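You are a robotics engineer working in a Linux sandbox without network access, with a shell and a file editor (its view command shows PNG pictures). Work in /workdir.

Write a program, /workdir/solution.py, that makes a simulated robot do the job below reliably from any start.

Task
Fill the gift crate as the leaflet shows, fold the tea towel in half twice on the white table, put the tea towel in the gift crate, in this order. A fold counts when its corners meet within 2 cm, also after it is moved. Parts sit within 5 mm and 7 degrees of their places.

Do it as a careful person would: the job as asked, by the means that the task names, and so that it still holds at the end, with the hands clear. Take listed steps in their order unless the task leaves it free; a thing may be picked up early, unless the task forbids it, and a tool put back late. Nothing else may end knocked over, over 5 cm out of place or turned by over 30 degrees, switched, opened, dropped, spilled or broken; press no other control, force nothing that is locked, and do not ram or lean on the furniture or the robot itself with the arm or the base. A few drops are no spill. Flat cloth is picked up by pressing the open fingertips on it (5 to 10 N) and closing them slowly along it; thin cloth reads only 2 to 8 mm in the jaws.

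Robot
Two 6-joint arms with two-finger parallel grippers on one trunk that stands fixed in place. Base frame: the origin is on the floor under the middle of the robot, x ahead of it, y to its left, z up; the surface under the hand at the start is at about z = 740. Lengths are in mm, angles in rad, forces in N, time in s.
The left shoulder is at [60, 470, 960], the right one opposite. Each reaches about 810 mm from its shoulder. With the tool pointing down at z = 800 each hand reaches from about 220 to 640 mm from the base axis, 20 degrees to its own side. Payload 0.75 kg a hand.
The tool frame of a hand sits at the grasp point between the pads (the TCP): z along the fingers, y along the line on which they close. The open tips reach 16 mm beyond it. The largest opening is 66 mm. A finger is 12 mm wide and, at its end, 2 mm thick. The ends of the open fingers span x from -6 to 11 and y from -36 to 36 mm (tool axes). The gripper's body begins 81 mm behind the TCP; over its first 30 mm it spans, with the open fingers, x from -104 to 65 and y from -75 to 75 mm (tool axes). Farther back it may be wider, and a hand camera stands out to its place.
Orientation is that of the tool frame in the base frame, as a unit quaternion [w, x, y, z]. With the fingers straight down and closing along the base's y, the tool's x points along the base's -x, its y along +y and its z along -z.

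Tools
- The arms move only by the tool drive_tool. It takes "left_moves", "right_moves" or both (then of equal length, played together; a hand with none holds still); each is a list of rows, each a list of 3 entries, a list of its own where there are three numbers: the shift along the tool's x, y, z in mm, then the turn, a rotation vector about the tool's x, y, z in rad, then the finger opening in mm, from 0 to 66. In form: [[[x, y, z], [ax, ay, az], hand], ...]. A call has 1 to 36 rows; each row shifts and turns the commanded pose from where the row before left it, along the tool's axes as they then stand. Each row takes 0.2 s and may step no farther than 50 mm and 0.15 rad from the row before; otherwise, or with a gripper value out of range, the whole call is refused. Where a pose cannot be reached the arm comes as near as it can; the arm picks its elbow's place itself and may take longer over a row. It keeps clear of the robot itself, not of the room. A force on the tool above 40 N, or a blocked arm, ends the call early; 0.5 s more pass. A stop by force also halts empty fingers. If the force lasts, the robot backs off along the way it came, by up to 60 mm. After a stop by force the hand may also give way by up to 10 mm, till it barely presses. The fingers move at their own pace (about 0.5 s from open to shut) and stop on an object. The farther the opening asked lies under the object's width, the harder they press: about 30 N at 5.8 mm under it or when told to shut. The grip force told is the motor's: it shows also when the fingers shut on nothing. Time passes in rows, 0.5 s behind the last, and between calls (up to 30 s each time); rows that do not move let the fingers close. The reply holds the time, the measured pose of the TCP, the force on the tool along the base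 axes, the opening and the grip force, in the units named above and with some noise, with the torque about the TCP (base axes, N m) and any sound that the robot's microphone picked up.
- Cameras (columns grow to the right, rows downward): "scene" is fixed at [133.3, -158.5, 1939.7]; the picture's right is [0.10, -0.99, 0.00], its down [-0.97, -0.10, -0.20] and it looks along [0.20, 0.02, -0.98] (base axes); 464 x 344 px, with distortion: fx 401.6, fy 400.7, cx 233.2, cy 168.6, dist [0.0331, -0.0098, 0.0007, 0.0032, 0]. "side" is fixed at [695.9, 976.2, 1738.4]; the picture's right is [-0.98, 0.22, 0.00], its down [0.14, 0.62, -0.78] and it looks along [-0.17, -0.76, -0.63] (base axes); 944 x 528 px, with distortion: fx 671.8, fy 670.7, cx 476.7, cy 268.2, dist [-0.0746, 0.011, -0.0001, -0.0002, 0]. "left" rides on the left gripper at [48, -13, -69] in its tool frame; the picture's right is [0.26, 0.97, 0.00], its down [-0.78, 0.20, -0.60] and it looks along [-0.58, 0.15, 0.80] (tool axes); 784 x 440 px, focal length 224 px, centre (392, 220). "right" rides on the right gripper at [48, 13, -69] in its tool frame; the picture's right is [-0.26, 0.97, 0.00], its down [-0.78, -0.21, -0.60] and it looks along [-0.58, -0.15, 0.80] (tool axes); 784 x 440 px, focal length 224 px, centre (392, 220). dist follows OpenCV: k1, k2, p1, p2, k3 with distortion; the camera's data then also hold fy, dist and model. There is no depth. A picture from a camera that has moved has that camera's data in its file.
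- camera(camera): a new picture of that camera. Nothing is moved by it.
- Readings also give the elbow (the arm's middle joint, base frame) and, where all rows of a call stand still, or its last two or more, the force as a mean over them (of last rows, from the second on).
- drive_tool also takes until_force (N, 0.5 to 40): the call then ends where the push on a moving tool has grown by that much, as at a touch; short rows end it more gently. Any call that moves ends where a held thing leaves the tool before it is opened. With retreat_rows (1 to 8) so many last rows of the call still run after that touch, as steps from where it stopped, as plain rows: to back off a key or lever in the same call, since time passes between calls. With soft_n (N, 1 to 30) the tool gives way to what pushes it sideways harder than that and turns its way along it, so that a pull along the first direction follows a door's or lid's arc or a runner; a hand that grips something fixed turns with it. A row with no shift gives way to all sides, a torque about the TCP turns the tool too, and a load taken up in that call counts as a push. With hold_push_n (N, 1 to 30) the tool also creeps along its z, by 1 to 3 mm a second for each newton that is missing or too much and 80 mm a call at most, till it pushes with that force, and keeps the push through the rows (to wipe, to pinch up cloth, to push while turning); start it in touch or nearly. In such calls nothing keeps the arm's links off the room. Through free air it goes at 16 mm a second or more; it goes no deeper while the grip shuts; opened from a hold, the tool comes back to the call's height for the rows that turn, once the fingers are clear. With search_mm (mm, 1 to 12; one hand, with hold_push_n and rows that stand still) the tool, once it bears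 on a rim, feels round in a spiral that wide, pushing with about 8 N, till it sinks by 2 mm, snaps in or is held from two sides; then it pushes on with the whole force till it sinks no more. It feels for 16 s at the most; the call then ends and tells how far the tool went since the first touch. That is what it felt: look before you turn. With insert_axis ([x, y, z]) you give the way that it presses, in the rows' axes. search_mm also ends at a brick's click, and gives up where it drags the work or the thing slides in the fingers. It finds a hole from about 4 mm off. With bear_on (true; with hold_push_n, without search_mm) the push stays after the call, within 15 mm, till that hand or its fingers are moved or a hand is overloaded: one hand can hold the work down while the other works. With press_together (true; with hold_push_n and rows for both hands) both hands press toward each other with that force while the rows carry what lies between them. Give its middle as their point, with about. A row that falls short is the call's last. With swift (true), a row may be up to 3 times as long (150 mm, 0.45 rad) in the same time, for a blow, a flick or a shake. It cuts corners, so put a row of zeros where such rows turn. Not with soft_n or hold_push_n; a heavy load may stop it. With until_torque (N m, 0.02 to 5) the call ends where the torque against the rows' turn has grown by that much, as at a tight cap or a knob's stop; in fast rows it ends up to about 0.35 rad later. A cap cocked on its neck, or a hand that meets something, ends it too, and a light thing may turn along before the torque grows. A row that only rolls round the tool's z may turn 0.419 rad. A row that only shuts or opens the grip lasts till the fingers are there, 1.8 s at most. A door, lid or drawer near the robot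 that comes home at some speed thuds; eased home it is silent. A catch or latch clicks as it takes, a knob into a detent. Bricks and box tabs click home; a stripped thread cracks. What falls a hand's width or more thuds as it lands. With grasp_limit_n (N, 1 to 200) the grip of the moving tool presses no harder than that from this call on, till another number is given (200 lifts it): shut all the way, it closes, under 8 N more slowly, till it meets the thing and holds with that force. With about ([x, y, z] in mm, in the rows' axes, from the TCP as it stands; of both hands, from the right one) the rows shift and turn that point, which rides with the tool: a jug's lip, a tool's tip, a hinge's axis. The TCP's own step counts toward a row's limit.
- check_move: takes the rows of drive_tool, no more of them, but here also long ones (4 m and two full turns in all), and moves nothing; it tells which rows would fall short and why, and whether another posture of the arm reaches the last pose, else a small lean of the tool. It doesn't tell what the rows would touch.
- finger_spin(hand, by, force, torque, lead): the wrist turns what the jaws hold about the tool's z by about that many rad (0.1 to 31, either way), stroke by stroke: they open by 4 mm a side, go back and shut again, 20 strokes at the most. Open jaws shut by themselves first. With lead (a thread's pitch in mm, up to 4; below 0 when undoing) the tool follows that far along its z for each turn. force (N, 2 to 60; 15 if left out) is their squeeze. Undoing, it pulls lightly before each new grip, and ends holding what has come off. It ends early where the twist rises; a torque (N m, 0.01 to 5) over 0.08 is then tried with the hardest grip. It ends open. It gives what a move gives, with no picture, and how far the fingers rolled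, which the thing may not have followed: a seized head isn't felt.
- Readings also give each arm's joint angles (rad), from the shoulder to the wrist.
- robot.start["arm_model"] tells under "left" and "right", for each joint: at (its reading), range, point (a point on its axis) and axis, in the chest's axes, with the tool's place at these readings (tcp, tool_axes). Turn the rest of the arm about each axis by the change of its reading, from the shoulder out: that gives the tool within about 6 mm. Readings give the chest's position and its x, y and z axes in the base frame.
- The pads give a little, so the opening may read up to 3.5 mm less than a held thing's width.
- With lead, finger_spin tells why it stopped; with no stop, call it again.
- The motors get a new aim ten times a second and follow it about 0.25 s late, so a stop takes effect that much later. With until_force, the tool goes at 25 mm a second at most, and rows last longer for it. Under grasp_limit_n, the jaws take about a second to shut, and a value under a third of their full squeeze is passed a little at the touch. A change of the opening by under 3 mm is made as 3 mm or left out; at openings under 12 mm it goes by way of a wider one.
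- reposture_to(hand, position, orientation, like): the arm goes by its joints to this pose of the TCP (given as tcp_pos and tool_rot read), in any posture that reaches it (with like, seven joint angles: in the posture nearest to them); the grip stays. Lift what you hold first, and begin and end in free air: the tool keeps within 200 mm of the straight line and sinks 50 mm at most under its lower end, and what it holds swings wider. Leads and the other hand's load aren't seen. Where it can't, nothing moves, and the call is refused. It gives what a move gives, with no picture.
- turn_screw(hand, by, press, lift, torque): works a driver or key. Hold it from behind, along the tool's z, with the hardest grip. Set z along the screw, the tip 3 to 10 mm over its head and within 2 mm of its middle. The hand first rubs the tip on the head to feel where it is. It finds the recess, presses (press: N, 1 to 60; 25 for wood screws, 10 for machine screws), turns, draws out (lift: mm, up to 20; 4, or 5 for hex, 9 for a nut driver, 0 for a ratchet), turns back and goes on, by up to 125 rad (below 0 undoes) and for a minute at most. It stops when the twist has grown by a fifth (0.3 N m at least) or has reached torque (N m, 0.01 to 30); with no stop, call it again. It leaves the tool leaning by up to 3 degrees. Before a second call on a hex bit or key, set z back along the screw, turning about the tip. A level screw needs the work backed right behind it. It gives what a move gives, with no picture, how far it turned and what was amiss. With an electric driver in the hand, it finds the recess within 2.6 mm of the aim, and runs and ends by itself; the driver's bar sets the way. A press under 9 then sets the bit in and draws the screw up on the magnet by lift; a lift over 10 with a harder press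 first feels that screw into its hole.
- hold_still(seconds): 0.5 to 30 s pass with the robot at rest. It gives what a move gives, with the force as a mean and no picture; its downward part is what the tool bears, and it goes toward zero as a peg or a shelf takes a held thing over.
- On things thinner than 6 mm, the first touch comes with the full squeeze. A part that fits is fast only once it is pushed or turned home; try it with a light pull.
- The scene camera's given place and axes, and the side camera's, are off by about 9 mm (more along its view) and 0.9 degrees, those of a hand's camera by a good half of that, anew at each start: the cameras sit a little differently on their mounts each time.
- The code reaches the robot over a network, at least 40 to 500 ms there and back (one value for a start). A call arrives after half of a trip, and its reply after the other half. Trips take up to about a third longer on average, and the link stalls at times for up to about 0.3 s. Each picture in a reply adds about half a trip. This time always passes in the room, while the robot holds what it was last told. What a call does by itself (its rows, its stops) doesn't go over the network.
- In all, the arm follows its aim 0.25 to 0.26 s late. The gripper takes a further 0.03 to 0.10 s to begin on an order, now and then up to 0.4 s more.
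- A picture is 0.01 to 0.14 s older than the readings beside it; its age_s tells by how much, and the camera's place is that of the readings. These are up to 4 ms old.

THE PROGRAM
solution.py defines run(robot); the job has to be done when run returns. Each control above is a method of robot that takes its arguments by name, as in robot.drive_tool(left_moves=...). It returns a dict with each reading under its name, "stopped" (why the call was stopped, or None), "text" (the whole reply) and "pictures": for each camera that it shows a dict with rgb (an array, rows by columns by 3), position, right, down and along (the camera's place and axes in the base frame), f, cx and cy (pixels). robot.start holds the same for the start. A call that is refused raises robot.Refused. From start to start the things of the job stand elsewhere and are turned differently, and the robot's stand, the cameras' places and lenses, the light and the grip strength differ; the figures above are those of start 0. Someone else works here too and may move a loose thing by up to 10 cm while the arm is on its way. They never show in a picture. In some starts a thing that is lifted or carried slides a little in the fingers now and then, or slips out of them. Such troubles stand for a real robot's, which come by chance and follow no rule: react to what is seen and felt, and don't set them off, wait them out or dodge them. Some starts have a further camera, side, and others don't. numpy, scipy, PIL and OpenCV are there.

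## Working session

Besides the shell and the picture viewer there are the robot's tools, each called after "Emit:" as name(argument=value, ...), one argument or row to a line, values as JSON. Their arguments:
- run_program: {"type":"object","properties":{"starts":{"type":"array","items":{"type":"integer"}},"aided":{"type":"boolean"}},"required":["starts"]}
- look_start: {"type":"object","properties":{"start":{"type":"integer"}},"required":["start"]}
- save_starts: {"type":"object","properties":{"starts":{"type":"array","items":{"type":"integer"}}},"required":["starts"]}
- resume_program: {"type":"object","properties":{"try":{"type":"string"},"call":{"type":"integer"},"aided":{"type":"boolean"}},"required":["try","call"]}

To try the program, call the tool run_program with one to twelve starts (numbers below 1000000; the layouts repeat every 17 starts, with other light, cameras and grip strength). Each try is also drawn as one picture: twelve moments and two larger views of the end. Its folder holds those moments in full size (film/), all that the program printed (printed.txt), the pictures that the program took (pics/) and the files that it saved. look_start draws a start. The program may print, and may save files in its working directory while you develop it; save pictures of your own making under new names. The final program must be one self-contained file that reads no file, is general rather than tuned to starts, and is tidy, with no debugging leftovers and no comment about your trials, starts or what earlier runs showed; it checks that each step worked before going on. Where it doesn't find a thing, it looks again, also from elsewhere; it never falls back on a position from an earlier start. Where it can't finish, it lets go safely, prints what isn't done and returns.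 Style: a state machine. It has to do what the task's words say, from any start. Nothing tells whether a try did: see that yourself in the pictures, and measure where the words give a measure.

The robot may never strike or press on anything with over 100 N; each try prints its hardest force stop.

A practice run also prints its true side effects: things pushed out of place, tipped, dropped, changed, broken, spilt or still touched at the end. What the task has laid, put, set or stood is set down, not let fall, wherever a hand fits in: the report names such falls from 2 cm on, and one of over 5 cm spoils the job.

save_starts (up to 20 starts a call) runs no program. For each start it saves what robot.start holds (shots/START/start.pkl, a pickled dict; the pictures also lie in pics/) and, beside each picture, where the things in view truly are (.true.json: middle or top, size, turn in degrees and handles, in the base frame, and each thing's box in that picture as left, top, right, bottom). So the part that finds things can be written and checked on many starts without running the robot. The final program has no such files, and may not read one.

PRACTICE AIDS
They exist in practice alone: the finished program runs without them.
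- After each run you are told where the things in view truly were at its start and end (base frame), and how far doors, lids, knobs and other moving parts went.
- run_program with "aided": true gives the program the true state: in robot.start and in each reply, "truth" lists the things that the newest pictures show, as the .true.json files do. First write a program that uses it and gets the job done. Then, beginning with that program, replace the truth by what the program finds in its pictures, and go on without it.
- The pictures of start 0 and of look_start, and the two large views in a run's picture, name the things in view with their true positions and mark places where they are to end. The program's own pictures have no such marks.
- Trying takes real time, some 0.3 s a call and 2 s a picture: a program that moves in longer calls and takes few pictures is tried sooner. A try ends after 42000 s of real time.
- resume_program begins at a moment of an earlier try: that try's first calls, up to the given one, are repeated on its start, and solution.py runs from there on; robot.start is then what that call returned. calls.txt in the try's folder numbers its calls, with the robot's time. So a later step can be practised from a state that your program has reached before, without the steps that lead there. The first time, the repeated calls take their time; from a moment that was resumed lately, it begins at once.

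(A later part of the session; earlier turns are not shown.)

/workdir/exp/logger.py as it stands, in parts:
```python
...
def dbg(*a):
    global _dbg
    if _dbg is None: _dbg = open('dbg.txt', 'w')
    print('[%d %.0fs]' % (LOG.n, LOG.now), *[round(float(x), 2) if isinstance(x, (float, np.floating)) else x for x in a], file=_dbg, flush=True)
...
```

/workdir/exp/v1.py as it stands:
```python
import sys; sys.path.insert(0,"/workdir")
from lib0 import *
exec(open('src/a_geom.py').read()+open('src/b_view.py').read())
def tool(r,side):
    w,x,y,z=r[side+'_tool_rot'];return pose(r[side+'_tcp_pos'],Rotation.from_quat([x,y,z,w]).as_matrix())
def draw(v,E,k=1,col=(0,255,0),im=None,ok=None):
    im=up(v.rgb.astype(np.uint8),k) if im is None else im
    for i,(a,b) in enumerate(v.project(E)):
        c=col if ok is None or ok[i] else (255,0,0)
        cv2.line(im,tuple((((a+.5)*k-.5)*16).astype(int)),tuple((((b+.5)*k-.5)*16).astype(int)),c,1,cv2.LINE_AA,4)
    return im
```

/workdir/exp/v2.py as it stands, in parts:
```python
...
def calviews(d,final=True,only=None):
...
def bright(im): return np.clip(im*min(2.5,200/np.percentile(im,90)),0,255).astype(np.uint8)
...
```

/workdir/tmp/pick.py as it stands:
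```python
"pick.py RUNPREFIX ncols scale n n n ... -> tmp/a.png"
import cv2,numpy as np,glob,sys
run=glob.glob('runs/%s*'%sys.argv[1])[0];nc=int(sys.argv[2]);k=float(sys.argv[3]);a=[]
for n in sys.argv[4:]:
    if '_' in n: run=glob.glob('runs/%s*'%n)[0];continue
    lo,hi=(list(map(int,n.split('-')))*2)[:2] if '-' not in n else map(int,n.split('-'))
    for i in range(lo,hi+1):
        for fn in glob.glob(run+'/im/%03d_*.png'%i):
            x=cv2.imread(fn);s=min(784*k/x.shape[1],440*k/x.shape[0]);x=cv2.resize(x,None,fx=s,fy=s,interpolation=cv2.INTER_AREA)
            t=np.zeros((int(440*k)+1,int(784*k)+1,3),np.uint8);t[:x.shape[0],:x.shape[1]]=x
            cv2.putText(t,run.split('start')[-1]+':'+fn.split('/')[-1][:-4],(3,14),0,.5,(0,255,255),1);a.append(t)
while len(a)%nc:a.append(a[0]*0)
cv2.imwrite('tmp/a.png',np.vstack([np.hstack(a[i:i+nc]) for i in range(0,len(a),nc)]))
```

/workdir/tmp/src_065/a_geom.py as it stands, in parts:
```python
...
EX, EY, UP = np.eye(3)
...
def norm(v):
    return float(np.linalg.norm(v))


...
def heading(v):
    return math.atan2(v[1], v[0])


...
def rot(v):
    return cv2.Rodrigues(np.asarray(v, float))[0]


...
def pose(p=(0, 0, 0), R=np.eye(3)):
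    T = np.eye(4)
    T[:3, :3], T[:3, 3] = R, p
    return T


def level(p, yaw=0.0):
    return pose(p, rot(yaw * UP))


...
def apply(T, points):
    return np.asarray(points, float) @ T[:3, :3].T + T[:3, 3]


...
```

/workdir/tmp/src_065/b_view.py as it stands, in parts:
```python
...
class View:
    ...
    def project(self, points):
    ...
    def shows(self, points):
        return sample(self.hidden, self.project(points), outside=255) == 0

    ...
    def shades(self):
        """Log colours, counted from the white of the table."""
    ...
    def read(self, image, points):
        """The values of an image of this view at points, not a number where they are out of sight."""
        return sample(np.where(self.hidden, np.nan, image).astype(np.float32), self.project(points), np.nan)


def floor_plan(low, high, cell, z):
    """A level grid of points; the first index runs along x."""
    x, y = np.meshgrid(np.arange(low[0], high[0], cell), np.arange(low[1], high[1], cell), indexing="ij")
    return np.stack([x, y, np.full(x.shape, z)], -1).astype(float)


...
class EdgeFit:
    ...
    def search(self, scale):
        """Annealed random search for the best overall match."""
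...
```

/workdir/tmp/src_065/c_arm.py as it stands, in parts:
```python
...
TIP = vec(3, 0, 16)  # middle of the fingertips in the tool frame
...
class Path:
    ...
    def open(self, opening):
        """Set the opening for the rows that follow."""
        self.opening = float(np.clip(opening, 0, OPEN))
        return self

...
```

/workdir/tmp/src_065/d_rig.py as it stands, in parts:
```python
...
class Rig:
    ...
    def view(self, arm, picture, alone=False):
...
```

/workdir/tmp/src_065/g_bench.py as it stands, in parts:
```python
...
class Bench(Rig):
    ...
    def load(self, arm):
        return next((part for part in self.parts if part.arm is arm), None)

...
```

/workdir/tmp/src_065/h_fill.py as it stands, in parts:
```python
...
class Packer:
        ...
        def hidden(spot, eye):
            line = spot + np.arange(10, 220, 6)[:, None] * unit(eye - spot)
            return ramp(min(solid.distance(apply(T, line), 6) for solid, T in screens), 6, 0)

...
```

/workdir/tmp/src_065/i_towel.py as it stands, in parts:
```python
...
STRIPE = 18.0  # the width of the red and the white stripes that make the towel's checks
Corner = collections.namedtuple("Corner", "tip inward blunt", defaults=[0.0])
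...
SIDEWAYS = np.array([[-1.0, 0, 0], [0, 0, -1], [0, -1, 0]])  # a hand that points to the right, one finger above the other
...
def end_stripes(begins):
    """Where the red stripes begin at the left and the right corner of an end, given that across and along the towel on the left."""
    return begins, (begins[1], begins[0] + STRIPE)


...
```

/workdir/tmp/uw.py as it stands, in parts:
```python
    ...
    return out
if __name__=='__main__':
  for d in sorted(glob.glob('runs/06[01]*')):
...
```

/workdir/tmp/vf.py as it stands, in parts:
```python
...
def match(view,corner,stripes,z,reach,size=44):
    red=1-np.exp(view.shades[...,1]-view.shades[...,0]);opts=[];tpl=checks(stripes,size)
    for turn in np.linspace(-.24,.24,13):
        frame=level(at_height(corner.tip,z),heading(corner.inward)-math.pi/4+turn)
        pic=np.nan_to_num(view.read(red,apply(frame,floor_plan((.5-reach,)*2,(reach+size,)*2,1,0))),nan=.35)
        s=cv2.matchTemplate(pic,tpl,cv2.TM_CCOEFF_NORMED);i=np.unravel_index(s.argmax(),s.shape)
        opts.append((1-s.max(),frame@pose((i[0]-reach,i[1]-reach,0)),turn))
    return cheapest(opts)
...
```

```bash
cd /workdir; ls runs/065_start441/im | awk -F_ '$1>=1144 && $1<=1148'; python tmp/pick.py 065_start441 3 0.66 1147-1147 065_start437 485-485 817-817 1116-1116 065_start442 656-656 065_start445 505-505 752-752 065_start433 572-572 065_start435 1154-1154 065_start440 1102-1102 065_start439 700-700 065_start438 436-436
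```

```text
1145_left.png
1147_right.png
```

View /workdir/tmp/a.png

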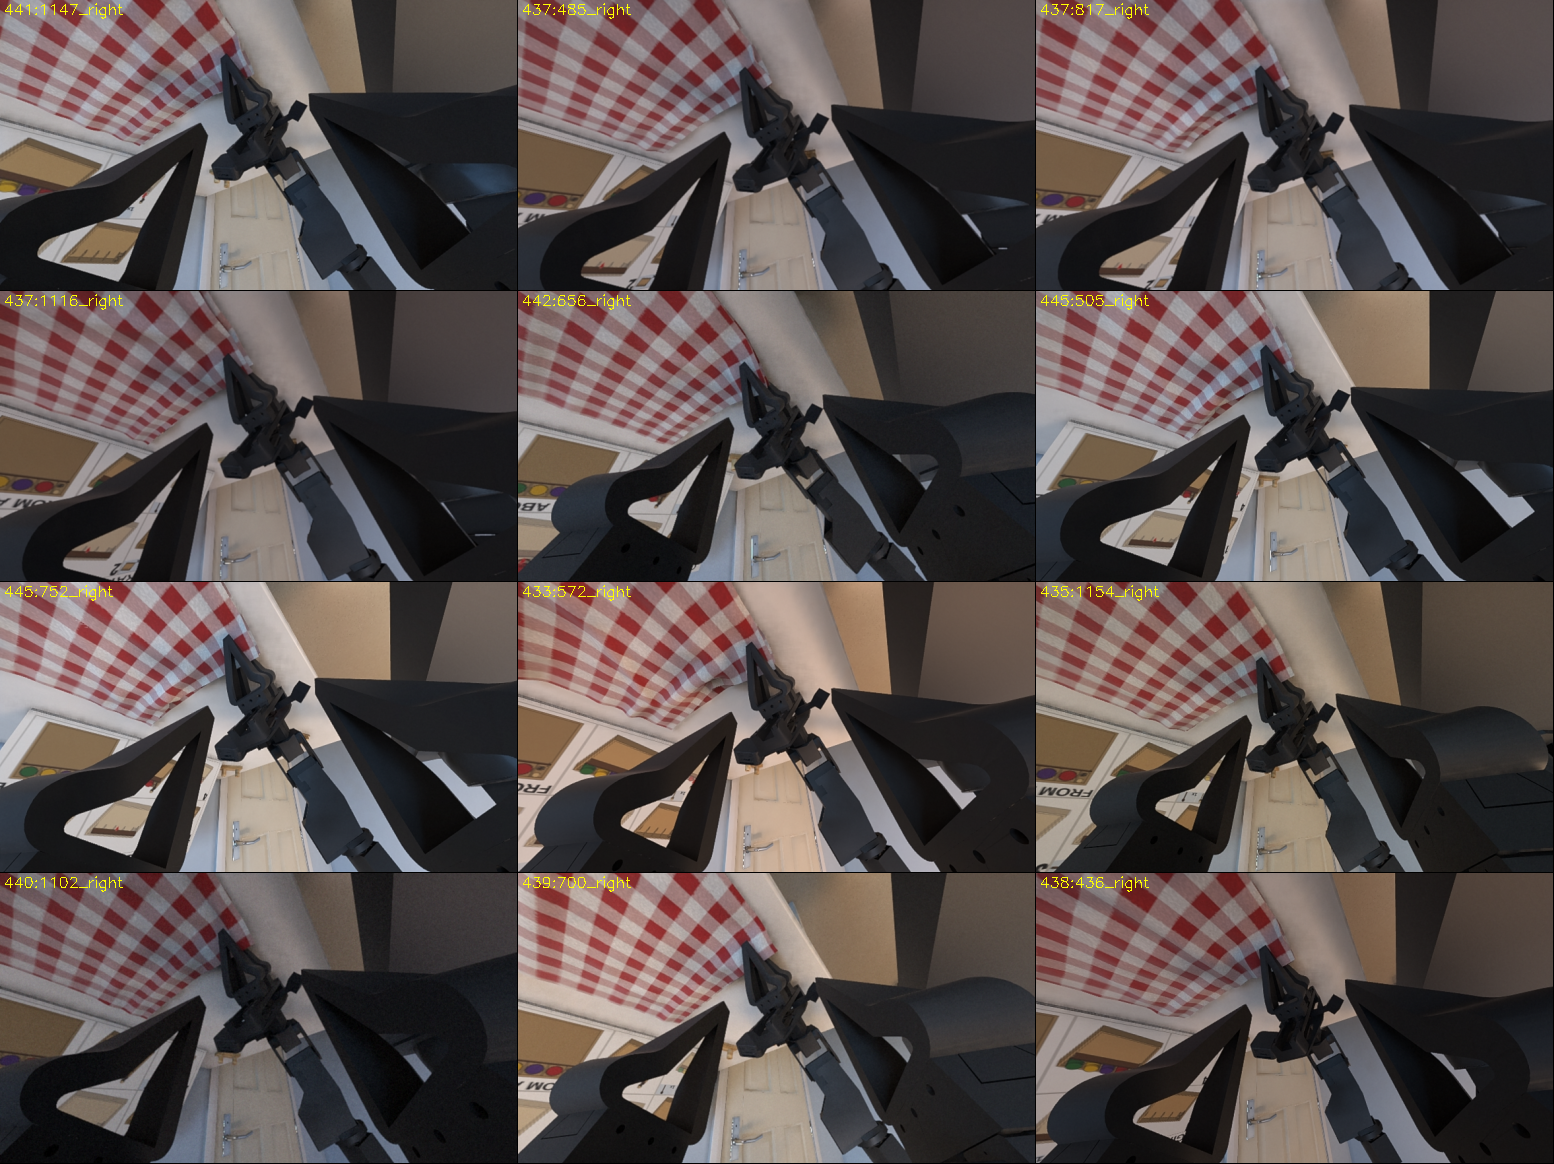

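```bash
cd /workdir; cat exp/v2.py | head -70; cat tmp/cl2.py | head -40
```

```text
import sys, os; sys.path.insert(0,"/workdir")
from lib0 import *
for _f in sorted(glob.glob('src/*.py')): exec(compile(open(_f).read(),_f,'exec'))
exec('def tool'+open('exp/v1.py').read().split('def tool')[1])
def g6(g): return np.r_[g[:3], g[3:] / DEG].round(1)
def calviews(d,final=True,only=None):
    "dict n -> calibrated View (with .cam .tool .truth .read)"
    C=pickle.load(open(f'runs/{d}/views.pkl','rb'));out={};th={}
    for n,name,kw,r,t in runlog(d):
        if 'left_tcp_pos' in r:last=r
        for t in r.get('truth') or []: th[t['name']+('_top' if 'top' in t else '')]=t
        if n in C and (only is None or n in only):
            (c,p),=r['pictures'].items();p=dict(p,rgb=rd(f'runs/{d}/'+p['rgb']));v=View(p,C[n][0 if final else 1]);v.picture=p
            v.hidden=np.unpackbits(C[n][2])[:v.hidden.size].reshape(v.hidden.shape)*255;v.cam=c;v.arm=None if c=='scene' else c;v.tool=C[n][3];v.truth=dict(th);v.rd=last;v.n=n;out[n]=v
    return out
def tpose(t,z=740): return pose(at_height(t['centre'],z),rot(t['yaw']*DEG*UP))
def bright(im): return np.clip(im*min(2.5,200/np.percentile(im,90)),0,255).astype(np.uint8)
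def rect(v,o,u,w,ur,wr,k,g=10,gamma=1):
    a,b=np.meshgrid(np.arange(ur[0],ur[1],1/k),np.arange(wr[1],wr[0],-1/k))
    px=v.project(o+a[...,None]*u+b[...,None]*w).astype(np.float32)
    im=bright(255*(np.maximum(cv2.remap(v.rgb,px,None,cv2.INTER_CUBIC),0)/255)**gamma)
    for x in range(int(np.ceil(ur[0]/g))*g,ur[1],g): im[::6,int((x-ur[0])*k)]=(0,255,0) if x else (0,0,255); cv2.putText(im,str(x),(int((x-ur[0])*k),10),0,.33,(255,0,255))
    for y in range(int(np.ceil(wr[0]/g+.01))*g,wr[1],g): im[int((wr[1]-y)*k),::6]=(0,255,0); cv2.putText(im,str(y),(0,int((wr[1]-y)*k)),0,.33,(255,0,255))
    return im
exec(open('exp/v2.py').read())
data=pickle.load(open('tmp/cl.pkl','rb'))
BAD={('403',728),('405',986),('406',578),('410',451),('411',769),('414',799),('415',517),('428',830)}
def cc(view, corner, stripes, height, reach, start=(0,0), size=(44,44)):
    redness = 1 - np.exp(view.shades[..., 1] - view.shades[..., 0])
    checks = np.add.outer(*[np.float32((np.arange(n) + s + 0.5 - begin) % (2 * STRIPE) < STRIPE) for begin,s,n in zip(stripes,start,size)])
    plan, options = floor_plan(np.add(start,0.5 - reach), np.add(start,size)+reach, 1.0, height), []
    for turn in np.linspace(-0.24, 0.24, 13):
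        frame = level(corner.tip, heading(corner.inward) - math.pi / 4 + turn)
        scores = cv2.matchTemplate(np.nan_to_num(view.read(redness, apply(frame, plan)), nan=0.35),
                                   cv2.GaussianBlur(checks, (0, 0), 1), cv2.TM_CCOEFF_NORMED)
        x, y = np.unravel_index(scores.argmax(), scores.shape)
        options.append((1 - scores.max(), (x-reach,y-reach,round(turn,2))))
    return min(options)
rows=[]
for d,m,v,frame,stripes,tr in data:
    c=Corner(frame[:3,3],frame[:3,:3]@unit((1,-1,0)))
    s=end_stripes(stripes)[1]
    c2=c._replace(tip=apply(frame,(-3,6,0)));r=[cc(v,c2,s,h,re,st,sz) for h,re,st,sz in ((14,10,(32,10),(44,44)),(14,10,(32,10),(54,72)),(18,10,(32,10),(54,72)),(14,12,(32,10),(40,64)),(14,10,(32,22),(44,44)))]
    rows.append(((d[-3:],m) in BAD,r[1][0],d[-3:],m,[round(float(x[0]),2) for x in r],r[1][1],tr[2:]))
for r in sorted(rows): print(r[0],*r[2:])
```

```bash
cd /workdir; cat > tmp/cz.py <<'E'
"collect the clamp views with the left hand's pose"
exec(open('exp/v2.py').read())
import re
R=pickle.load(open('tmp/cy.pkl','rb'));data=[]
for d in sorted(glob.glob('runs/06[345]_*')):
    d=d[5:];rs=[c for c in R if c['run']==d[:3]+':'+d[-3:]]
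    if not rs: continue
    L=open(f'runs/{d}/dbg.txt').read().split('\n')
    cps=pickle.load(open(f'runs/{d}/cp.pkl','rb'))
    ms=[int(re.match(r'\[(\d+)',l)[1]) for l in L if re.search(r'\]   clamp ',l)]
    V=calviews(d,final=False,only=ms+[c['n'] for c in rs])
    for c in rs:
        n=c['n'];m=min(x for x in ms if x>n)
        cp=cps[max(k for k in cps if k<=n)]
        left,right=[Corner(*x) for x in cp['folder']['corners']]
        frame=level(left.tip,heading(left.inward+right.inward))
        v=V[m];v.picture=None;v.rd=None
        w=V.get(n)
        if w is not None: w.picture=None;w.rd=None
        c.update(v=v,w=w,frame=frame,stripes=cp['folder']['stripes'],own=np.array(v.truth['tea towel']['own_corners']))
        v.truth=None
        if w is not None: w.truth=None
        data.append(c)
print(len(data),[c['w'] is not None and c['w'].cam for c in data][:5], data[0]['w'].tool)
pickle.dump(data,open('tmp/cz.pkl','wb'))
E
python tmp/cz.py; ls -la tmp/cz.pkl; grep -n "class View" -A75 src/b_view.py | head -120
```

```text
63 ['left', 'left', 'left', 'left', 'left'] [[ -0.99   0.08  -0.09 321.12]
 [  0.12   0.59  -0.8   68.14]
 [ -0.01  -0.8   -0.6  761.9 ]
 [  0.     0.     0.     1.  ]]
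-rw-r--r-- 1 agent agent 565165485 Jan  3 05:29 tmp/cz.pkl
27:class View:
28-    """A picture with its camera. `hidden` marks what the robot itself covers."""
29-
30-    def __init__(self, picture, T=None, tints=None):
31-        self.tints = [] if tints is None else tints  # how white has looked in this camera's pictures
32-        self.rgb = np.asarray(picture["rgb"], np.float32)
33-        self.T = camera_pose(picture) if T is None else T
34-        self.focal = vec(picture["f"], picture.get("fy", picture["f"]))
35-        self.centre = vec(picture["cx"], picture["cy"]) - 0.5
36-        self.dist = np.asarray(picture.get("dist", np.zeros(5)), float)
37-        self.hidden = np.zeros(self.rgb.shape[:2], np.uint8)
38-
39-    @property
40-    def eye(self):
41-        return self.T[:3, 3]
42-
43-    def project(self, points):
44-        c = (np.asarray(points, float) - self.eye) @ self.T[:3, :3]
45-        u = np.clip(c[..., :2] / np.maximum(c[..., 2:], 1e-3), -30, 30)
46-        if self.dist.any():
47-            k1, k2, p1, p2, k3 = self.dist
48-            x, y = u[..., :1], u[..., 1:]
49-            r = np.minimum(x * x + y * y, 1.5)
50-            skew = np.concatenate([2 * p1 * x * y + p2 * (r + 2 * x * x),
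51-                                   p1 * (r + 2 * y * y) + 2 * p2 * x * y], -1)
52-            u = u * (1 + r * (k1 + r * (k2 + r * k3))) + skew
53-        return u * self.focal + self.centre
54-
55-    def rays(self, pixels):
56-        u = (np.asarray(pixels, float) - self.centre) / self.focal
57-        if self.dist.any():
58-            u = cv2.undistortPoints(u.reshape(-1, 1, 2), np.eye(3), self.dist).reshape(u.shape)
59-        return unit(np.concatenate([u, np.ones_like(u[..., :1])], -1) @ self.T[:3, :3].T)
60-
61-    def on_plane(self, pixels, point, normal=UP):
62-        d = self.rays(pixels)
63-        return self.eye + d * (((point - self.eye) @ normal) / (d @ normal))[..., None]
64-
65-    def on_level(self, pixels, z):
66-        return self.on_plane(pixels, z * UP)
67-
68-    def shows(self, points):
69-        return sample(self.hidden, self.project(points), outside=255) == 0
70-
71-    def cover(self, parts, margin=0):
72-        """A mask of the pixels that convex parts take up."""
73-        mask = np.zeros_like(self.hidden)
74-        for part in parts:
75-            depth = (part - self.eye) @ self.T[:3, 2] - 8
76-            front, back = depth > 0, depth <= 0
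77-            share = depth[front, None] / (depth[front, None] - depth[back])
78-            cuts = part[front, None] + share[..., None] * (part[back] - part[front, None])
79-            if front.any():
80-                pixels = self.project(np.vstack([part[front], cuts.reshape(-1, 3)]))
81-                hull = cv2.convexHull(np.round(pixels).astype(np.int32))
82-                cv2.fillConvexPoly(mask, hull, 255)
83-                cv2.polylines(mask, [hull], True, 255, 2 * margin + 1)
84-        return mask
85-
86-    @functools.cached_property
87-    def shades(self):
88-        """Log colours, counted from the white of the table."""
89-        spots = floor_plan((260, -250), (620, 400), 6, TABLE).reshape(-1, 3)
90-        colours = sample(self.rgb, self.project(spots[self.shows(spots)]))
91-        if len(colours) < 500:
92-            colours = self.rgb[self.hidden == 0][::20]
93-        palest = colours.min(1)
94-        white = np.median(colours[palest >= np.percentile(palest, 65)], 0)
95-        self.tints.append(np.log((white + 1) / (white[1] + 1)))
96-        usual = np.median(self.tints, 0)
97-        white = (white[1] + 1) * np.exp(np.clip(self.tints[-1], usual - 0.05, usual + 0.05))
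98-        return np.log(cv2.GaussianBlur(self.rgb, (0, 0), 0.6) / white + np.float32(0.04))
99-
100-    def likeness(self, colour, where=...):
101-        """For each pixel, from 0 to 1, how much it has one of the HUES."""
102-        (hue, width, strength), shades = HUES[colour], self.shades[where]
```

```bash
cd /workdir; sed -i 's/^print(len(data)/for c in data:\n    for x in (c["v"],c["w"]): x.rgb=x.rgb.astype(np.uint8)\nprint(len(data)/' tmp/cz.py; python tmp/cz.py >/dev/null; cat > tmp/cz2.py <<'E'
exec(open('exp/v2.py').read())
data=pickle.load(open('tmp/cz.pkl','rb'))
data=[c for c in data if abs(c['fin'][1][0])<40]
data.sort(key=lambda c:-(c['fin'][1][1]+c['fin'][2][1]))
def load(c):
    for x in (c['v'],c['w']): x.rgb=x.rgb.astype(np.float32)
    return c['v'],c['w'],c['w'].tool@pose(TIP,SIDEWAYS.T)
if __name__=='__main__' and len(sys.argv)>1:
  out=[]
  which=sys.argv[1]
  for c in data[:14]+data[-16:-6]:
    v,w,jaws=load(c)
    u=v if which=='r' else w
    p=u.project(jaws[:3,3]).round().astype(int);k=3 if which=='r' else 1.3;h=int(130/k*1)
    o=p-(h,h*0.7 if which=='r' else h)
    M=np.float32([[k,0,-o[0]*k],[0,k,-o[1]*k]])
    im=bright(cv2.warpAffine(u.rgb,M,(260,260),flags=cv2.INTER_CUBIC).clip(0,255)).copy()
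    hid=cv2.warpAffine(u.hidden.astype(np.uint8),M,(260,260),flags=cv2.INTER_NEAREST)
    cv2.drawContours(im,cv2.findContours(hid,cv2.RETR_LIST,cv2.CHAIN_APPROX_NONE)[0],-1,(0,255,0),1)
    for q in c['own']+(3,-2,0):
        if norm(q-jaws[:3,3])<100: cv2.circle(im,tuple(((u.project(q)-o)*k).round().astype(int).tolist()),3,(0,255,255),1)
    cv2.putText(im,'%s %d m%d f%d'%(c['run'],c['n'],c['m'][2],c['fin'][1][1]),(2,12),0,.42,(255,255,0),1)
    out.append(im[...,::-1])
  cv2.imwrite('tmp/a.png',np.vstack([np.hstack(out[i:i+6]) for i in range(0,len(out),6)]))
E
python tmp/cz2.py r
```

```text
(no output)
```

View /workdir/tmp/a.png

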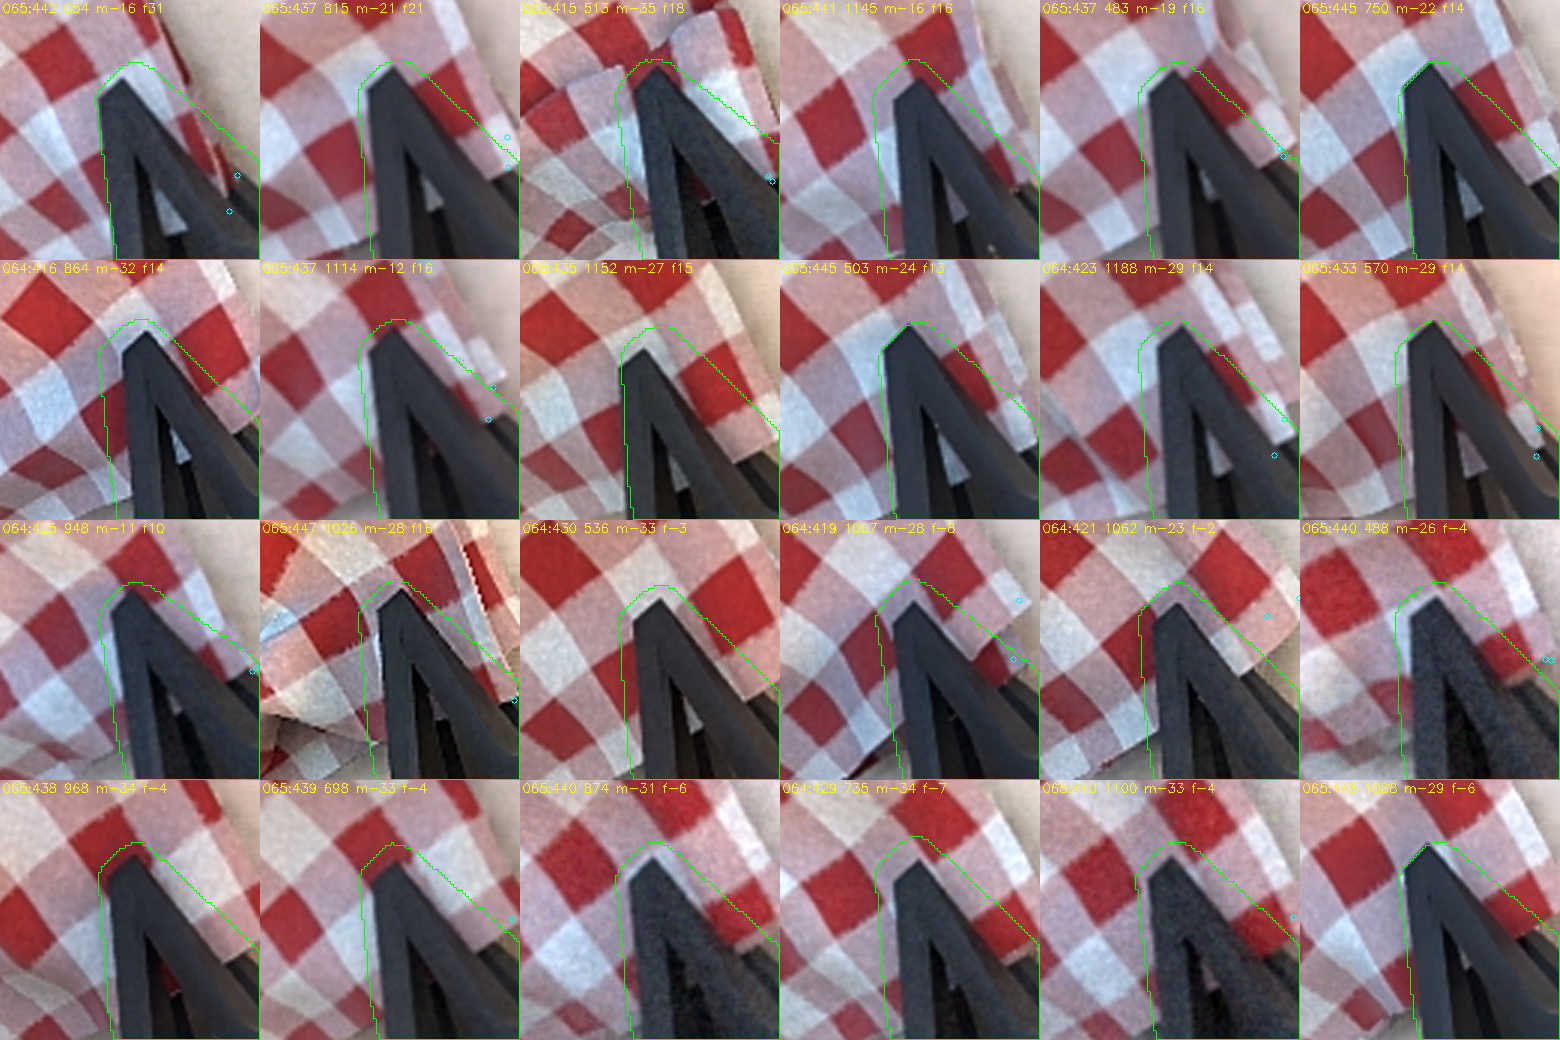

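```bash
cd /workdir; cat > tmp/cz3.py <<'E'
exec(open('tmp/cz2.py').read().split("if __name__")[0])
out=[]
for c in data[:9]+data[-13:-6]:
    v,w,jaws=load(c)
    im=bright(cv2.resize(w.rgb,None,fx=.5,fy=.5,interpolation=cv2.INTER_AREA)).copy()
    for q in c['own']+(3,-2,0):
        if norm(q-jaws[:3,3])<100: cv2.circle(im,tuple((w.project(q)*.5).round().astype(int).tolist()),3,(0,255,255),1)
    cv2.putText(im,'%s %d m%d f%d'%(c['run'],c['n'],c['m'][2],c['fin'][1][1]),(2,12),0,.42,(255,255,0),1)
    out.append(im[...,::-1])
cv2.imwrite('tmp/a.png',np.vstack([np.hstack(out[i:i+4]) for i in range(0,len(out),4)]))
E
python tmp/cz3.py
```

```text
(no output)
```

View /workdir/tmp/a.png

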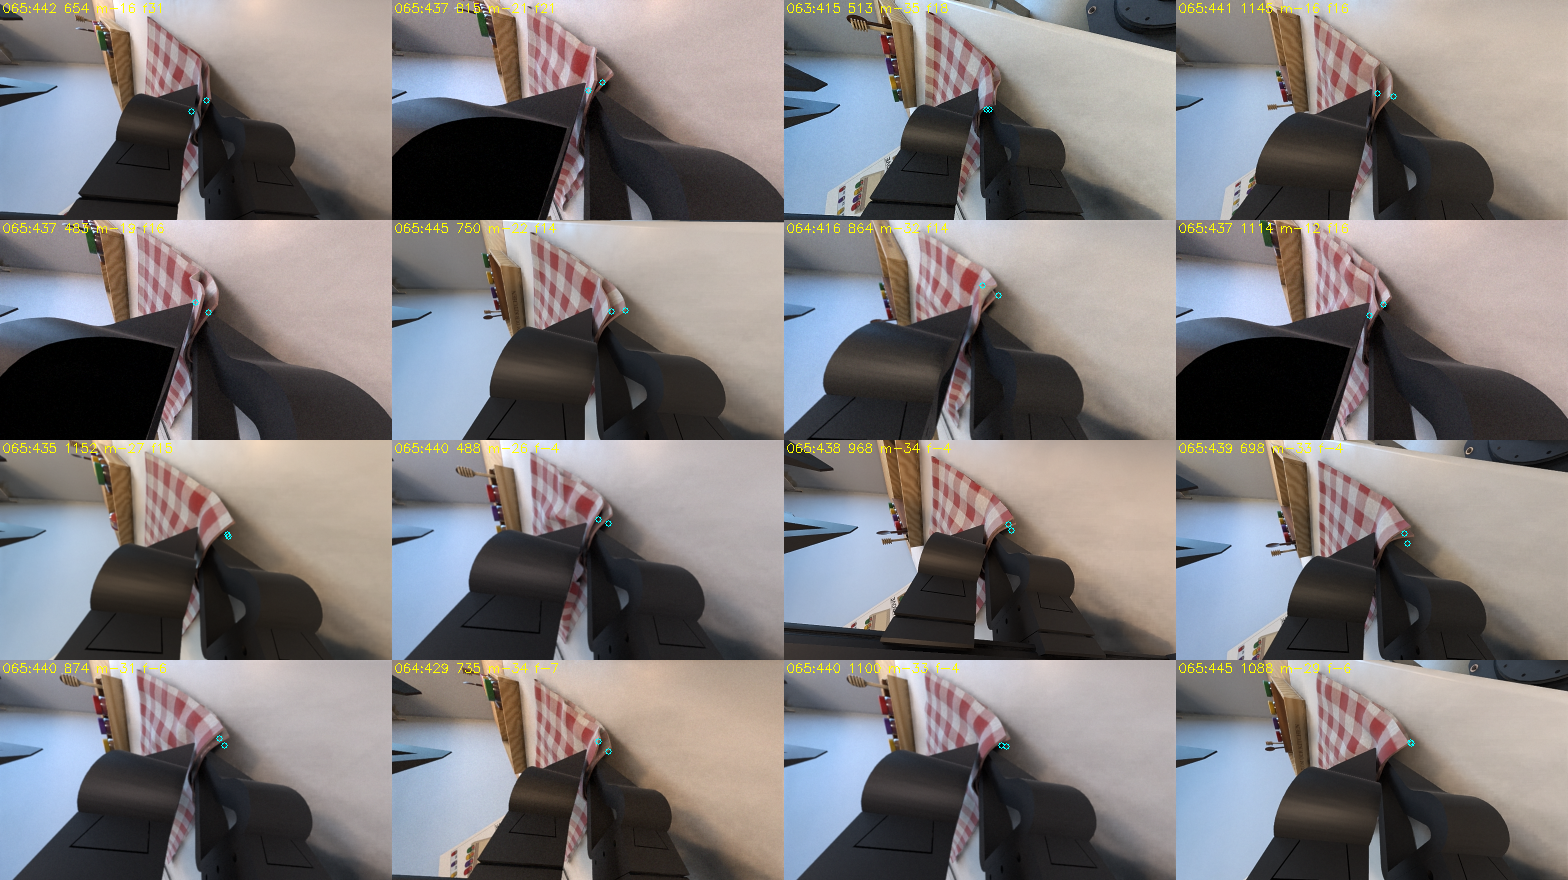

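```bash
cd /workdir; grep -n "0.8 \* (x\|return vec(30\|x, y = np.clip\|self.clamped\[1\]" tmp/src_063/i_towel.py tmp/src_064/i_towel.py tmp/src_065/i_towel.py | cut -c1-220; cat > tmp/cz4.py <<'E'
exec(open('tmp/cz2.py').read().split("if __name__")[0])
def tm(view,frame,stripes,low,high,reach,turns=np.linspace(-.4,.4,17)):
    "corner position in frame (x along the side edge, y = -inward): masked template match"
    redness=1-np.exp(view.shades[...,1]-view.shades[...,0])
    g=floor_plan(low,high,1.5,0).reshape(-1,3)
    P=apply(frame,g);ok=view.shows(P);val=view.read(redness,P);ok&=np.isfinite(val);g,val=g[ok],val[ok]
    val=(val-val.mean())/val.std();best=[]
    for t in turns:
        q=g@rot(t*UP)
        dx=np.arange(*reach[0],1.);dy=np.arange(*reach[1],1.)
        a=np.clip(np.sin((q[:,0][None]+dx[:,None]-stripes[0])*math.pi/STRIPE)*4,-1,1)
        b=np.clip(np.sin((-q[:,1][None]+dy[:,None]-stripes[1])*math.pi/STRIPE)*4,-1,1)
        a-=a.mean(1,keepdims=True);b-=b.mean(1,keepdims=True)
        S=((a@val)[:,None]+(b@val)[None])/np.sqrt((a*a).sum(1)[:,None]+(b*b).sum(1)[None]+2*a@b.T)/math.sqrt(len(val))
        i,j=np.unravel_index(S.argmax(),S.shape);best.append((1-S.max(),dx[i],dy[j],t))
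    return min(best)
rows=[]
for c in data:
    v,w,jaws=load(c)
    m=np.clip(np.abs(c['m'][1:]),(18,21),(42,40))
    ux,uy=30+.8*(m[0]-28),-28-1.3*(m[1]-26)
    fin=np.mean(c['fin'][1:],0)
    s=end_stripes(c['stripes'])[1]
    F=level(jaws[:3,3],heading(c['frame'][:3,0]))
    r=[tm(v,F,ss,lo,hi,((12,46),(14,50))) for ss,lo,hi in ((s,(-12,-30),(30,4)),(s[::-1],(-12,-30),(30,4)))]
    r2=tm(v,jaws,s[::-1],(-12,-14),(28,20),((12,46),(14,50)))
    c.update(ux=ux,uy=uy,f=fin,r=r,r2=r2)
    print(c['run'],c['n'],'used %3.0f %3.0f'%(ux,uy),'fin',fin.round(),'ideal %3.0f %3.0f'%(ux+0*fin[0],uy-fin[1]),'true',np.mean(c['t'],0).round(),*[np.round(x,2) for x in r],np.round(r2,2))
    v.__dict__.pop('shades',None); v.rgb=v.rgb.astype(np.uint8); w.rgb=w.rgb.astype(np.uint8)
E
python tmp/cz4.py | cut -c1-210
```

```text
tmp/src_063/i_towel.py:804:        x, y = np.clip(np.percentile(abs(points[:, :2]), 99, axis=0), (18, 21), (42, 40))
tmp/src_063/i_towel.py:805:        return vec(30 + 0.8 * (x - 28), -28 - 1.3 * (y - 26), 0)
tmp/src_063/i_towel.py:840:        paths, y = [Path(left), Path(right)], self.clamped[1] - (facing < 0) * 2
tmp/src_064/i_towel.py:820:        x, y = np.clip(np.percentile(abs(points[:, :2]), 99, axis=0), (18, 21), (42, 40))
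tmp/src_064/i_towel.py:821:        return vec(30 + 0.8 * (x - 28), -28 - 1.3 * (y - 26), 0)
tmp/src_064/i_towel.py:857:        paths, y = [Path(left), Path(right)], self.clamped[1] - (facing < 0) * 2
tmp/src_065/i_towel.py:839:        x, y = np.clip(np.percentile(abs(points[:, :2]), 99, axis=0), (18, 21), (42, 40))
tmp/src_065/i_towel.py:840:        return vec(30 + 0.8 * (x - 28), -28 - 1.3 * (y - 26), 0)
tmp/src_065/i_towel.py:876:        paths, y = [Path(left), Path(right)], self.clamped[1] - (facing < 0) * 2
065:442 654 used  23 -22 fin [-22.  28.   3.] ideal  23 -50 true [ 12. -40.  -0.] [ 0.12 44.   18.   -0.25] [ 0.12 20.   42.   -0.25] [ 0.08 16.   42.   -0.2 ]
065:437 815 used  28 -22 fin [-10.  20.   5.] ideal  28 -42 true [ 19. -30.   2.] [ 0.12 33.   27.   -0.15] [ 0.12 27.   33.   -0.15] [ 0.11 26.   33.   -0.2 ]
063:415 513 used  35 -40 fin [-16.  16.   8.] ideal  35 -56 true [ 14. -40.   4.] [ 0.15 44.   19.   -0.25] [ 0.15 38.   25.   -0.25] [ 0.14 36.   28.   -0.05]
065:441 1145 used  27 -22 fin [-11.  16.   6.] ideal  27 -38 true [ 23. -35.   2.] [ 0.15 15.   14.   -0.15] [ 0.15 27.   38.   -0.15] [ 0.06 26.   34.   -0.1 ]
065:437 483 used  28 -22 fin [-5. 15.  2.] ideal  28 -36 true [ 18. -30.   1.] [ 0.08 32.   25.   -0.2 ] [ 0.08 26.   31.   -0.2 ] [ 0.06 25.   28.   -0.1 ]
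065:445 750 used  28 -23 fin [-6. 14.  2.] ideal  28 -36 true [ 24. -36.   6.] [ 0.07 35.   28.   -0.15] [ 0.07 29.   34.   -0.15] [ 0.07 26.   34.   -0.15]
064:416 864 used  35 -36 fin [-20.  12.   6.] ideal  35 -48 true [ 29. -26.   5.] [ 0.07 45.   32.   -0.05] [ 0.07 40.   37.    0.  ] [ 0.18 36.   37.   -0.05]
065:437 1114 used  27 -22 fin [-10.  12.   4.] ideal  27 -34 true [ 16. -27.   2.] [ 0.15 12.   41.   -0.15] [ 0.14 23.   29.   -0.2 ] [ 0.06 21.   27.   -0.1 ]
065:435 1152 used  29 -29 fin [ 4. 12.  6.] ideal  29 -41 true [ 24. -38.   9.] [ 0.12 37.   33.   -0.1 ] [ 0.12 31.   39.   -0.1 ] [ 0.12 27.   39.   -0.15]
065:445 503 used  24 -25 fin [ 0. 12.  3.] ideal  24 -37 true [ 20. -38.   5.] [ 0.06 31.   30.   -0.2 ] [ 0.06 25.   36.   -0.2 ] [ 0.08 23.   36.   -0.2 ]
064:423 1188 used  30 -32 fin [-12.  12.   6.] ideal  30 -43 true [ 14. -34.   5.] [ 0.05 30.   30.   -0.1 ] [ 0.05 24.   36.   -0.1 ] [ 0.06 22.   36.   -0.1 ]
065:433 570 used  26 -32 fin [-4. 12.  4.] ideal  26 -43 true [ 16. -36.   2.] [ 0.06 28.   30.   -0.2 ] [ 0.06 22.   36.   -0.2 ] [ 0.08 21.   36.   -0.15]
064:425 948 used  28 -22 fin [-10.  10.   4.] ideal  28 -31 true [ 20. -35.   4.] [ 0.24 15.   44.   -0.2 ] [ 0.24 27.   32.   -0.2 ] [ 0.04 24.   32.   -0.2 ]
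065:447 1026 used  36 -31 fin [-11.   8.  12.] ideal  36 -39 true [ 23. -34.  10.] [ 0.24 23.   15.   -0.05] [ 0.24 35.   39.   -0.05] [ 0.13 31.   33.   -0.15]
064:416 574 used  37 -33 fin [-4.  8.  8.] ideal  37 -41 true [ 30. -25.  14.] [ 0.08 12.   25.   -0.1 ] [ 0.08 40.   32.   -0.15] [ 0.11 39.   29.   -0.05]
063:407 751 used  32 -34 fin [-8.  7. -1.] ideal  32 -42 true [ 25. -34.   6.] [ 0.04 34.   28.   -0.1 ] [ 0.04 28.   34.   -0.1 ] [ 0.08 25.   33.   -0.1 ]
063:401 748 used  31 -28 fin [-10.   6.   8.] ideal  31 -34 true [ 16. -29.   9.] [ 0.13 45.   15.   -0.15] [ 0.12 22.   39.   -0.15] [ 0.24 22.   39.   -0.15]
064:430 1221 used  28 -25 fin [-1.  6. 10.] ideal  28 -30 true [ 25. -28.   4.] [ 0.1 33.  27.  -0.2] [ 0.1 27.  33.  -0.2] [ 0.08 26.   31.   -0.1 ]
065:438 434 used  31 -29 fin [1. 5. 8.] ideal  31 -34 true [ 22. -28.   6.] [ 0.1  39.   24.   -0.15] [ 0.1  33.   30.   -0.15] [ 0.07 30.   29.   -0.1 ]
063:411 481 used  36 -23 fin [-4.  4.  6.] ideal  36 -27 true [ 27. -19.  -4.] [ 0.08 43.   29.   -0.1 ] [ 0.08 37.   35.   -0.1 ] [ 0.13 37.   34.   -0.1 ]
063:401 454 used  27 -29 fin [5. 3. 9.] ideal  27 -32 true [ 18. -26.   8.] [ 0.11 35.   30.   -0.05] [ 0.11 29.   36.   -0.05] [ 0.14 27.   36.   -0.1 ]
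063:403 447 used  28 -32 fin [-2.  2. 12.] ideal  28 -34 true [ 17. -30.   4.] [ 0.06 27.   27.   -0.15] [ 0.06 21.   33.   -0.15] [ 0.07 19.   33.   -0.1 ]
064:425 511 used  31 -29 fin [-2.  2.  8.] ideal  31 -31 true [ 26. -28.  12.] [ 0.19 39.   25.   -0.1 ] [ 0.19 33.   31.   -0.1 ] [ 0.13 30.   28.   -0.05]
064:417 1121 used  36 -25 fin [-1.  2.  6.] ideal  36 -27 true [ 31. -22.  12.] [ 0.08 38.   18.   -0.05] [ 0.08 32.   24.   -0.05] [ 0.11 29.   23.   -0.1 ]
064:432 424 used  30 -30 fin [ 2.  2. 10.] ideal  30 -32 true [ 19. -28.   6.] [ 0.05 36.   25.   -0.05] [ 0.05 30.   31.   -0.05] [ 0.06 27.   29.   -0.05]
065:447 538 used  30 -31 fin [-1.  2. 12.] ideal  30 -32 true [ 23. -28.   6.] [ 0.15 14.   39.   -0.1 ] [ 0.15 26.   27.   -0.1 ] [ 0.05 23.   27.   -0.05]
064:423 656 used  32 -31 fin [-6.  1.  8.] ideal  32 -32 true [ 16. -28.  12.] [ 0.11 39.   23.   -0.1 ] [ 0.11 33.   29.   -0.1 ] [ 0.07 32.   28.   -0.1 ]
064:419 633 used  36 -38 fin [9. 0. 8.] ideal  36 -39 true [ 24. -25.  19.] [ 0.06 13.   31.   -0.05] [ 0.06 43.   37.   -0.05] [ 0.18 41.   37.   -0.05]
064:426 818 used  27 -34 fin [-5.  0.  6.] ideal  27 -35 true [ 18. -32.  -5.] [ 0.21 13.   14.   -0.15] [ 0.21 25.   38.   -0.15] [ 0.07 25.   34.   -0.1 ]
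065:435 1706 used  28 -34 fin [-1.  0.  5.] ideal  28 -35 true [ 18. -34.   2.] [ 0.12 28.   27.   -0.15] [ 0.12 22.   33.   -0.15] [ 0.04 19.   32.   -0.1 ]
065:444 705 used  36 -32 fin [-1.  0.  6.] ideal  36 -32 true [ 30. -27.   6.] [ 0.13 22.   42.   -0.1 ] [ 0.13 34.   30.   -0.1 ] [ 0.03 32.   29.   -0.05]
065:438 718 used  31 -36 fin [-14.   0.  10.] ideal  31 -36 true [ 21. -28.  10.] [ 0.16 22.   44.   -0.15] [ 0.16 34.   32.   -0.15] [ 0.07 31.   30.   -0.1 ]
063:414 522 used  33 -31 fin [10. -0.  8.] ideal  33 -30 true [ 24. -20.  10.] [ 0.08 42.   24.   -0.15] [ 0.08 36.   30.   -0.15] [ 0.08 35.   29.   -0.15]
064:421 534 used  36 -27 fin [ 5. -1. 10.] ideal  36 -26 true [ 22. -16.  20.] [ 0.13 45.   27.    0.1 ] [ 0.13 39.   33.    0.1 ] [ 0.22 39.   30.    0.3 ]
064:431 947 used  30 -29 fin [ 1. -1.  5.] ideal  30 -28 true [ 20. -22.  -2.] [ 0.07 41.   33.    0.05] [ 0.07 35.   39.    0.05] [ 0.11 32.   39.    0.  ]
063:402 868 used  35 -28 fin [ 4. -2. 12.] ideal  35 -26 true [ 20. -20.  18.] [ 0.14 41.   22.   -0.1 ] [ 0.14 35.   28.   -0.1 ] [ 0.1 35.  26.   0. ]
065:439 409 used  35 -29 fin [-0. -2.  6.] ideal  35 -27 true [ 28. -25.   2.] [ 0.09 21.   44.   -0.05] [ 0.09 33.   32.   -0.05] [ 0.05 29.   31.   -0.05]
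063:405 579 used  30 -33 fin [10. -2.  4.] ideal  30 -31 true [ 24. -30.   6.] [ 0.1 37.  25.  -0.1] [ 0.1 31.  31.  -0.1] [ 0.07 28.   30.   -0.1 ]
065:441 610 used  27 -32 fin [ 2. -2.  8.] ideal  27 -29 true [ 24. -28.   6.] [ 0.16 17.   45.   -0.1 ] [ 0.16 29.   33.   -0.1 ] [ 0.04 26.   32.   -0.1 ]
065:449 1093 used  32 -41 fin [ 6. -3.  8.] ideal  32 -38 true [ 20. -32.  10.] [ 0.13 23.   48.   -0.1 ] [ 0.13 35.   36.   -0.1 ] [ 0.05 33.   33.   -0.1 ]
063:402 479 used  31 -33 fin [ 6. -4.  9.] ideal  31 -29 true [ 22. -28.  10.] [ 0.07 38.   25.   -0.1 ] [ 0.07 32.   31.   -0.1 ] [ 0.06 29.   30.   -0.1 ]
063:404 461 used  30 -32 fin [ 4. -4. 10.] ideal  30 -28 true [ 22. -28.   9.] [ 0.08 38.   22.   -0.1 ] [ 0.08 32.   28.   -0.1 ] [ 0.05 28.   27.   -0.1 ]
064:430 536 used  37 -37 fin [ 6. -4. 10.] ideal  37 -33 true [ 36. -26.   8.] [ 0.07 44.   28.   -0.1 ] [ 0.07 38.   34.   -0.1 ] [ 0.13 36.   33.   -0.05]
064:419 1067 used  32 -31 fin [ 3. -5.  8.] ideal  32 -26 true [ 22. -24.   5.] [ 0.1 42.  18.   0. ] [ 0.1 36.  24.   0. ] [ 0.1  33.   23.   -0.05]
064:421 1062 used  34 -24 fin [ 6. -5. 11.] ideal  34 -19 true [ 24. -14.  16.] [ 0.1 44.  19.   0. ] [ 0.1 38.  25.   0. ] [ 0.12 36.   23.    0.05]
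065:440 488 used  29 -28 fin [ 2. -5.  6.] ideal  29 -23 true [ 22. -26.   6.] [ 0.14 19.   38.   -0.2 ] [ 0.14 31.   26.   -0.2 ] [ 0.09 28.   26.   -0.2 ]
065:438 968 used  33 -38 fin [-0. -6. 12.] ideal  33 -33 true [ 24. -32.  10.] [ 0.13 38.   27.   -0.15] [ 0.13 32.   33.   -0.15] [ 0.04 31.   33.   -0.05]
065:439 698 used  34 -37 fin [ 2. -6. 13.] ideal  34 -32 true [ 22. -30.  14.] [ 0.13 39.   26.   -0.15] [ 0.13 33.   32.   -0.15] [ 0.05 32.   30.    0.  ]
065:440 874 used  32 -34 fin [ 8. -6.  9.] ideal  32 -29 true [ 24. -30.  10.] [ 0.15 25.   40.   -0.1 ] [ 0.15 37.   28.   -0.1 ] [ 0.09 33.   27.   -0.05]
064:429 735 used  31 -38 fin [ 6. -6.  4.] ideal  31 -32 true [ 26. -32.   6.] [ 0.11 19.   47.   -0.1 ] [ 0.11 31.   35.   -0.1 ] [ 0.05 29.   33.   -0.05]
065:440 1100 used  31 -38 fin [ 6. -6. 12.] ideal  31 -31 true [ 21. -30.  10.] [ 0.13 22.   44.   -0.15] [ 0.13 34.   32.   -0.15] [ 0.05 31.   31.   -0.15]
065:445 1088 used  31 -32 fin [ 8. -6.  4.] ideal  31 -25 true [ 26. -28.  12.] [ 0.17 23.   40.   -0.25] [ 0.17 35.   28.   -0.25] [ 0.05 31.   26.   -0.2 ]
065:449 720 used  32 -38 fin [ 2. -6.  6.] ideal  32 -32 true [ 18. -32.   6.] [ 0.1  16.   47.   -0.15] [ 0.1  28.   35.   -0.15] [ 0.03 26.   33.   -0.1 ]
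064:417 711 used  30 -38 fin [ 6. -8. 10.] ideal  30 -31 true [ 28. -32.   8.] [ 0.11 20.   47.   -0.15] [ 0.11 32.   35.   -0.15] [ 0.02 30.   33.   -0.1 ]
064:430 940 used  33 -30 fin [ 3. -8. 10.] ideal  33 -22 true [ 30. -22.   8.] [ 0.09 23.   43.    0.  ] [ 0.09 35.   31.    0.  ] [ 0.07 31.   30.    0.  ]
064:431 475 used  32 -28 fin [ 5. -8.  4.] ideal  32 -20 true [ 22. -22.  -5.] [ 0.08 38.   26.    0.  ] [ 0.08 32.   32.    0.  ] [ 0.1 31.  30.   0.1]
063:406 574 used  31 -33 fin [-13.  -9.   8.] ideal  31 -24 true [ 18. -22.   5.] [ 0.09 28.   41.   -0.25] [ 0.09 22.   47.   -0.25] [ 0.16 21.   46.   -0.2 ]
063:405 982 used  27 -37 fin [  2. -18.  10.] ideal  27 -19 true [ 20. -13.   6.] [ 0.18 32.   35.    0.  ] [ 0.18 26.   41.    0.  ] [ 0.19 25.   38.    0.15]
```

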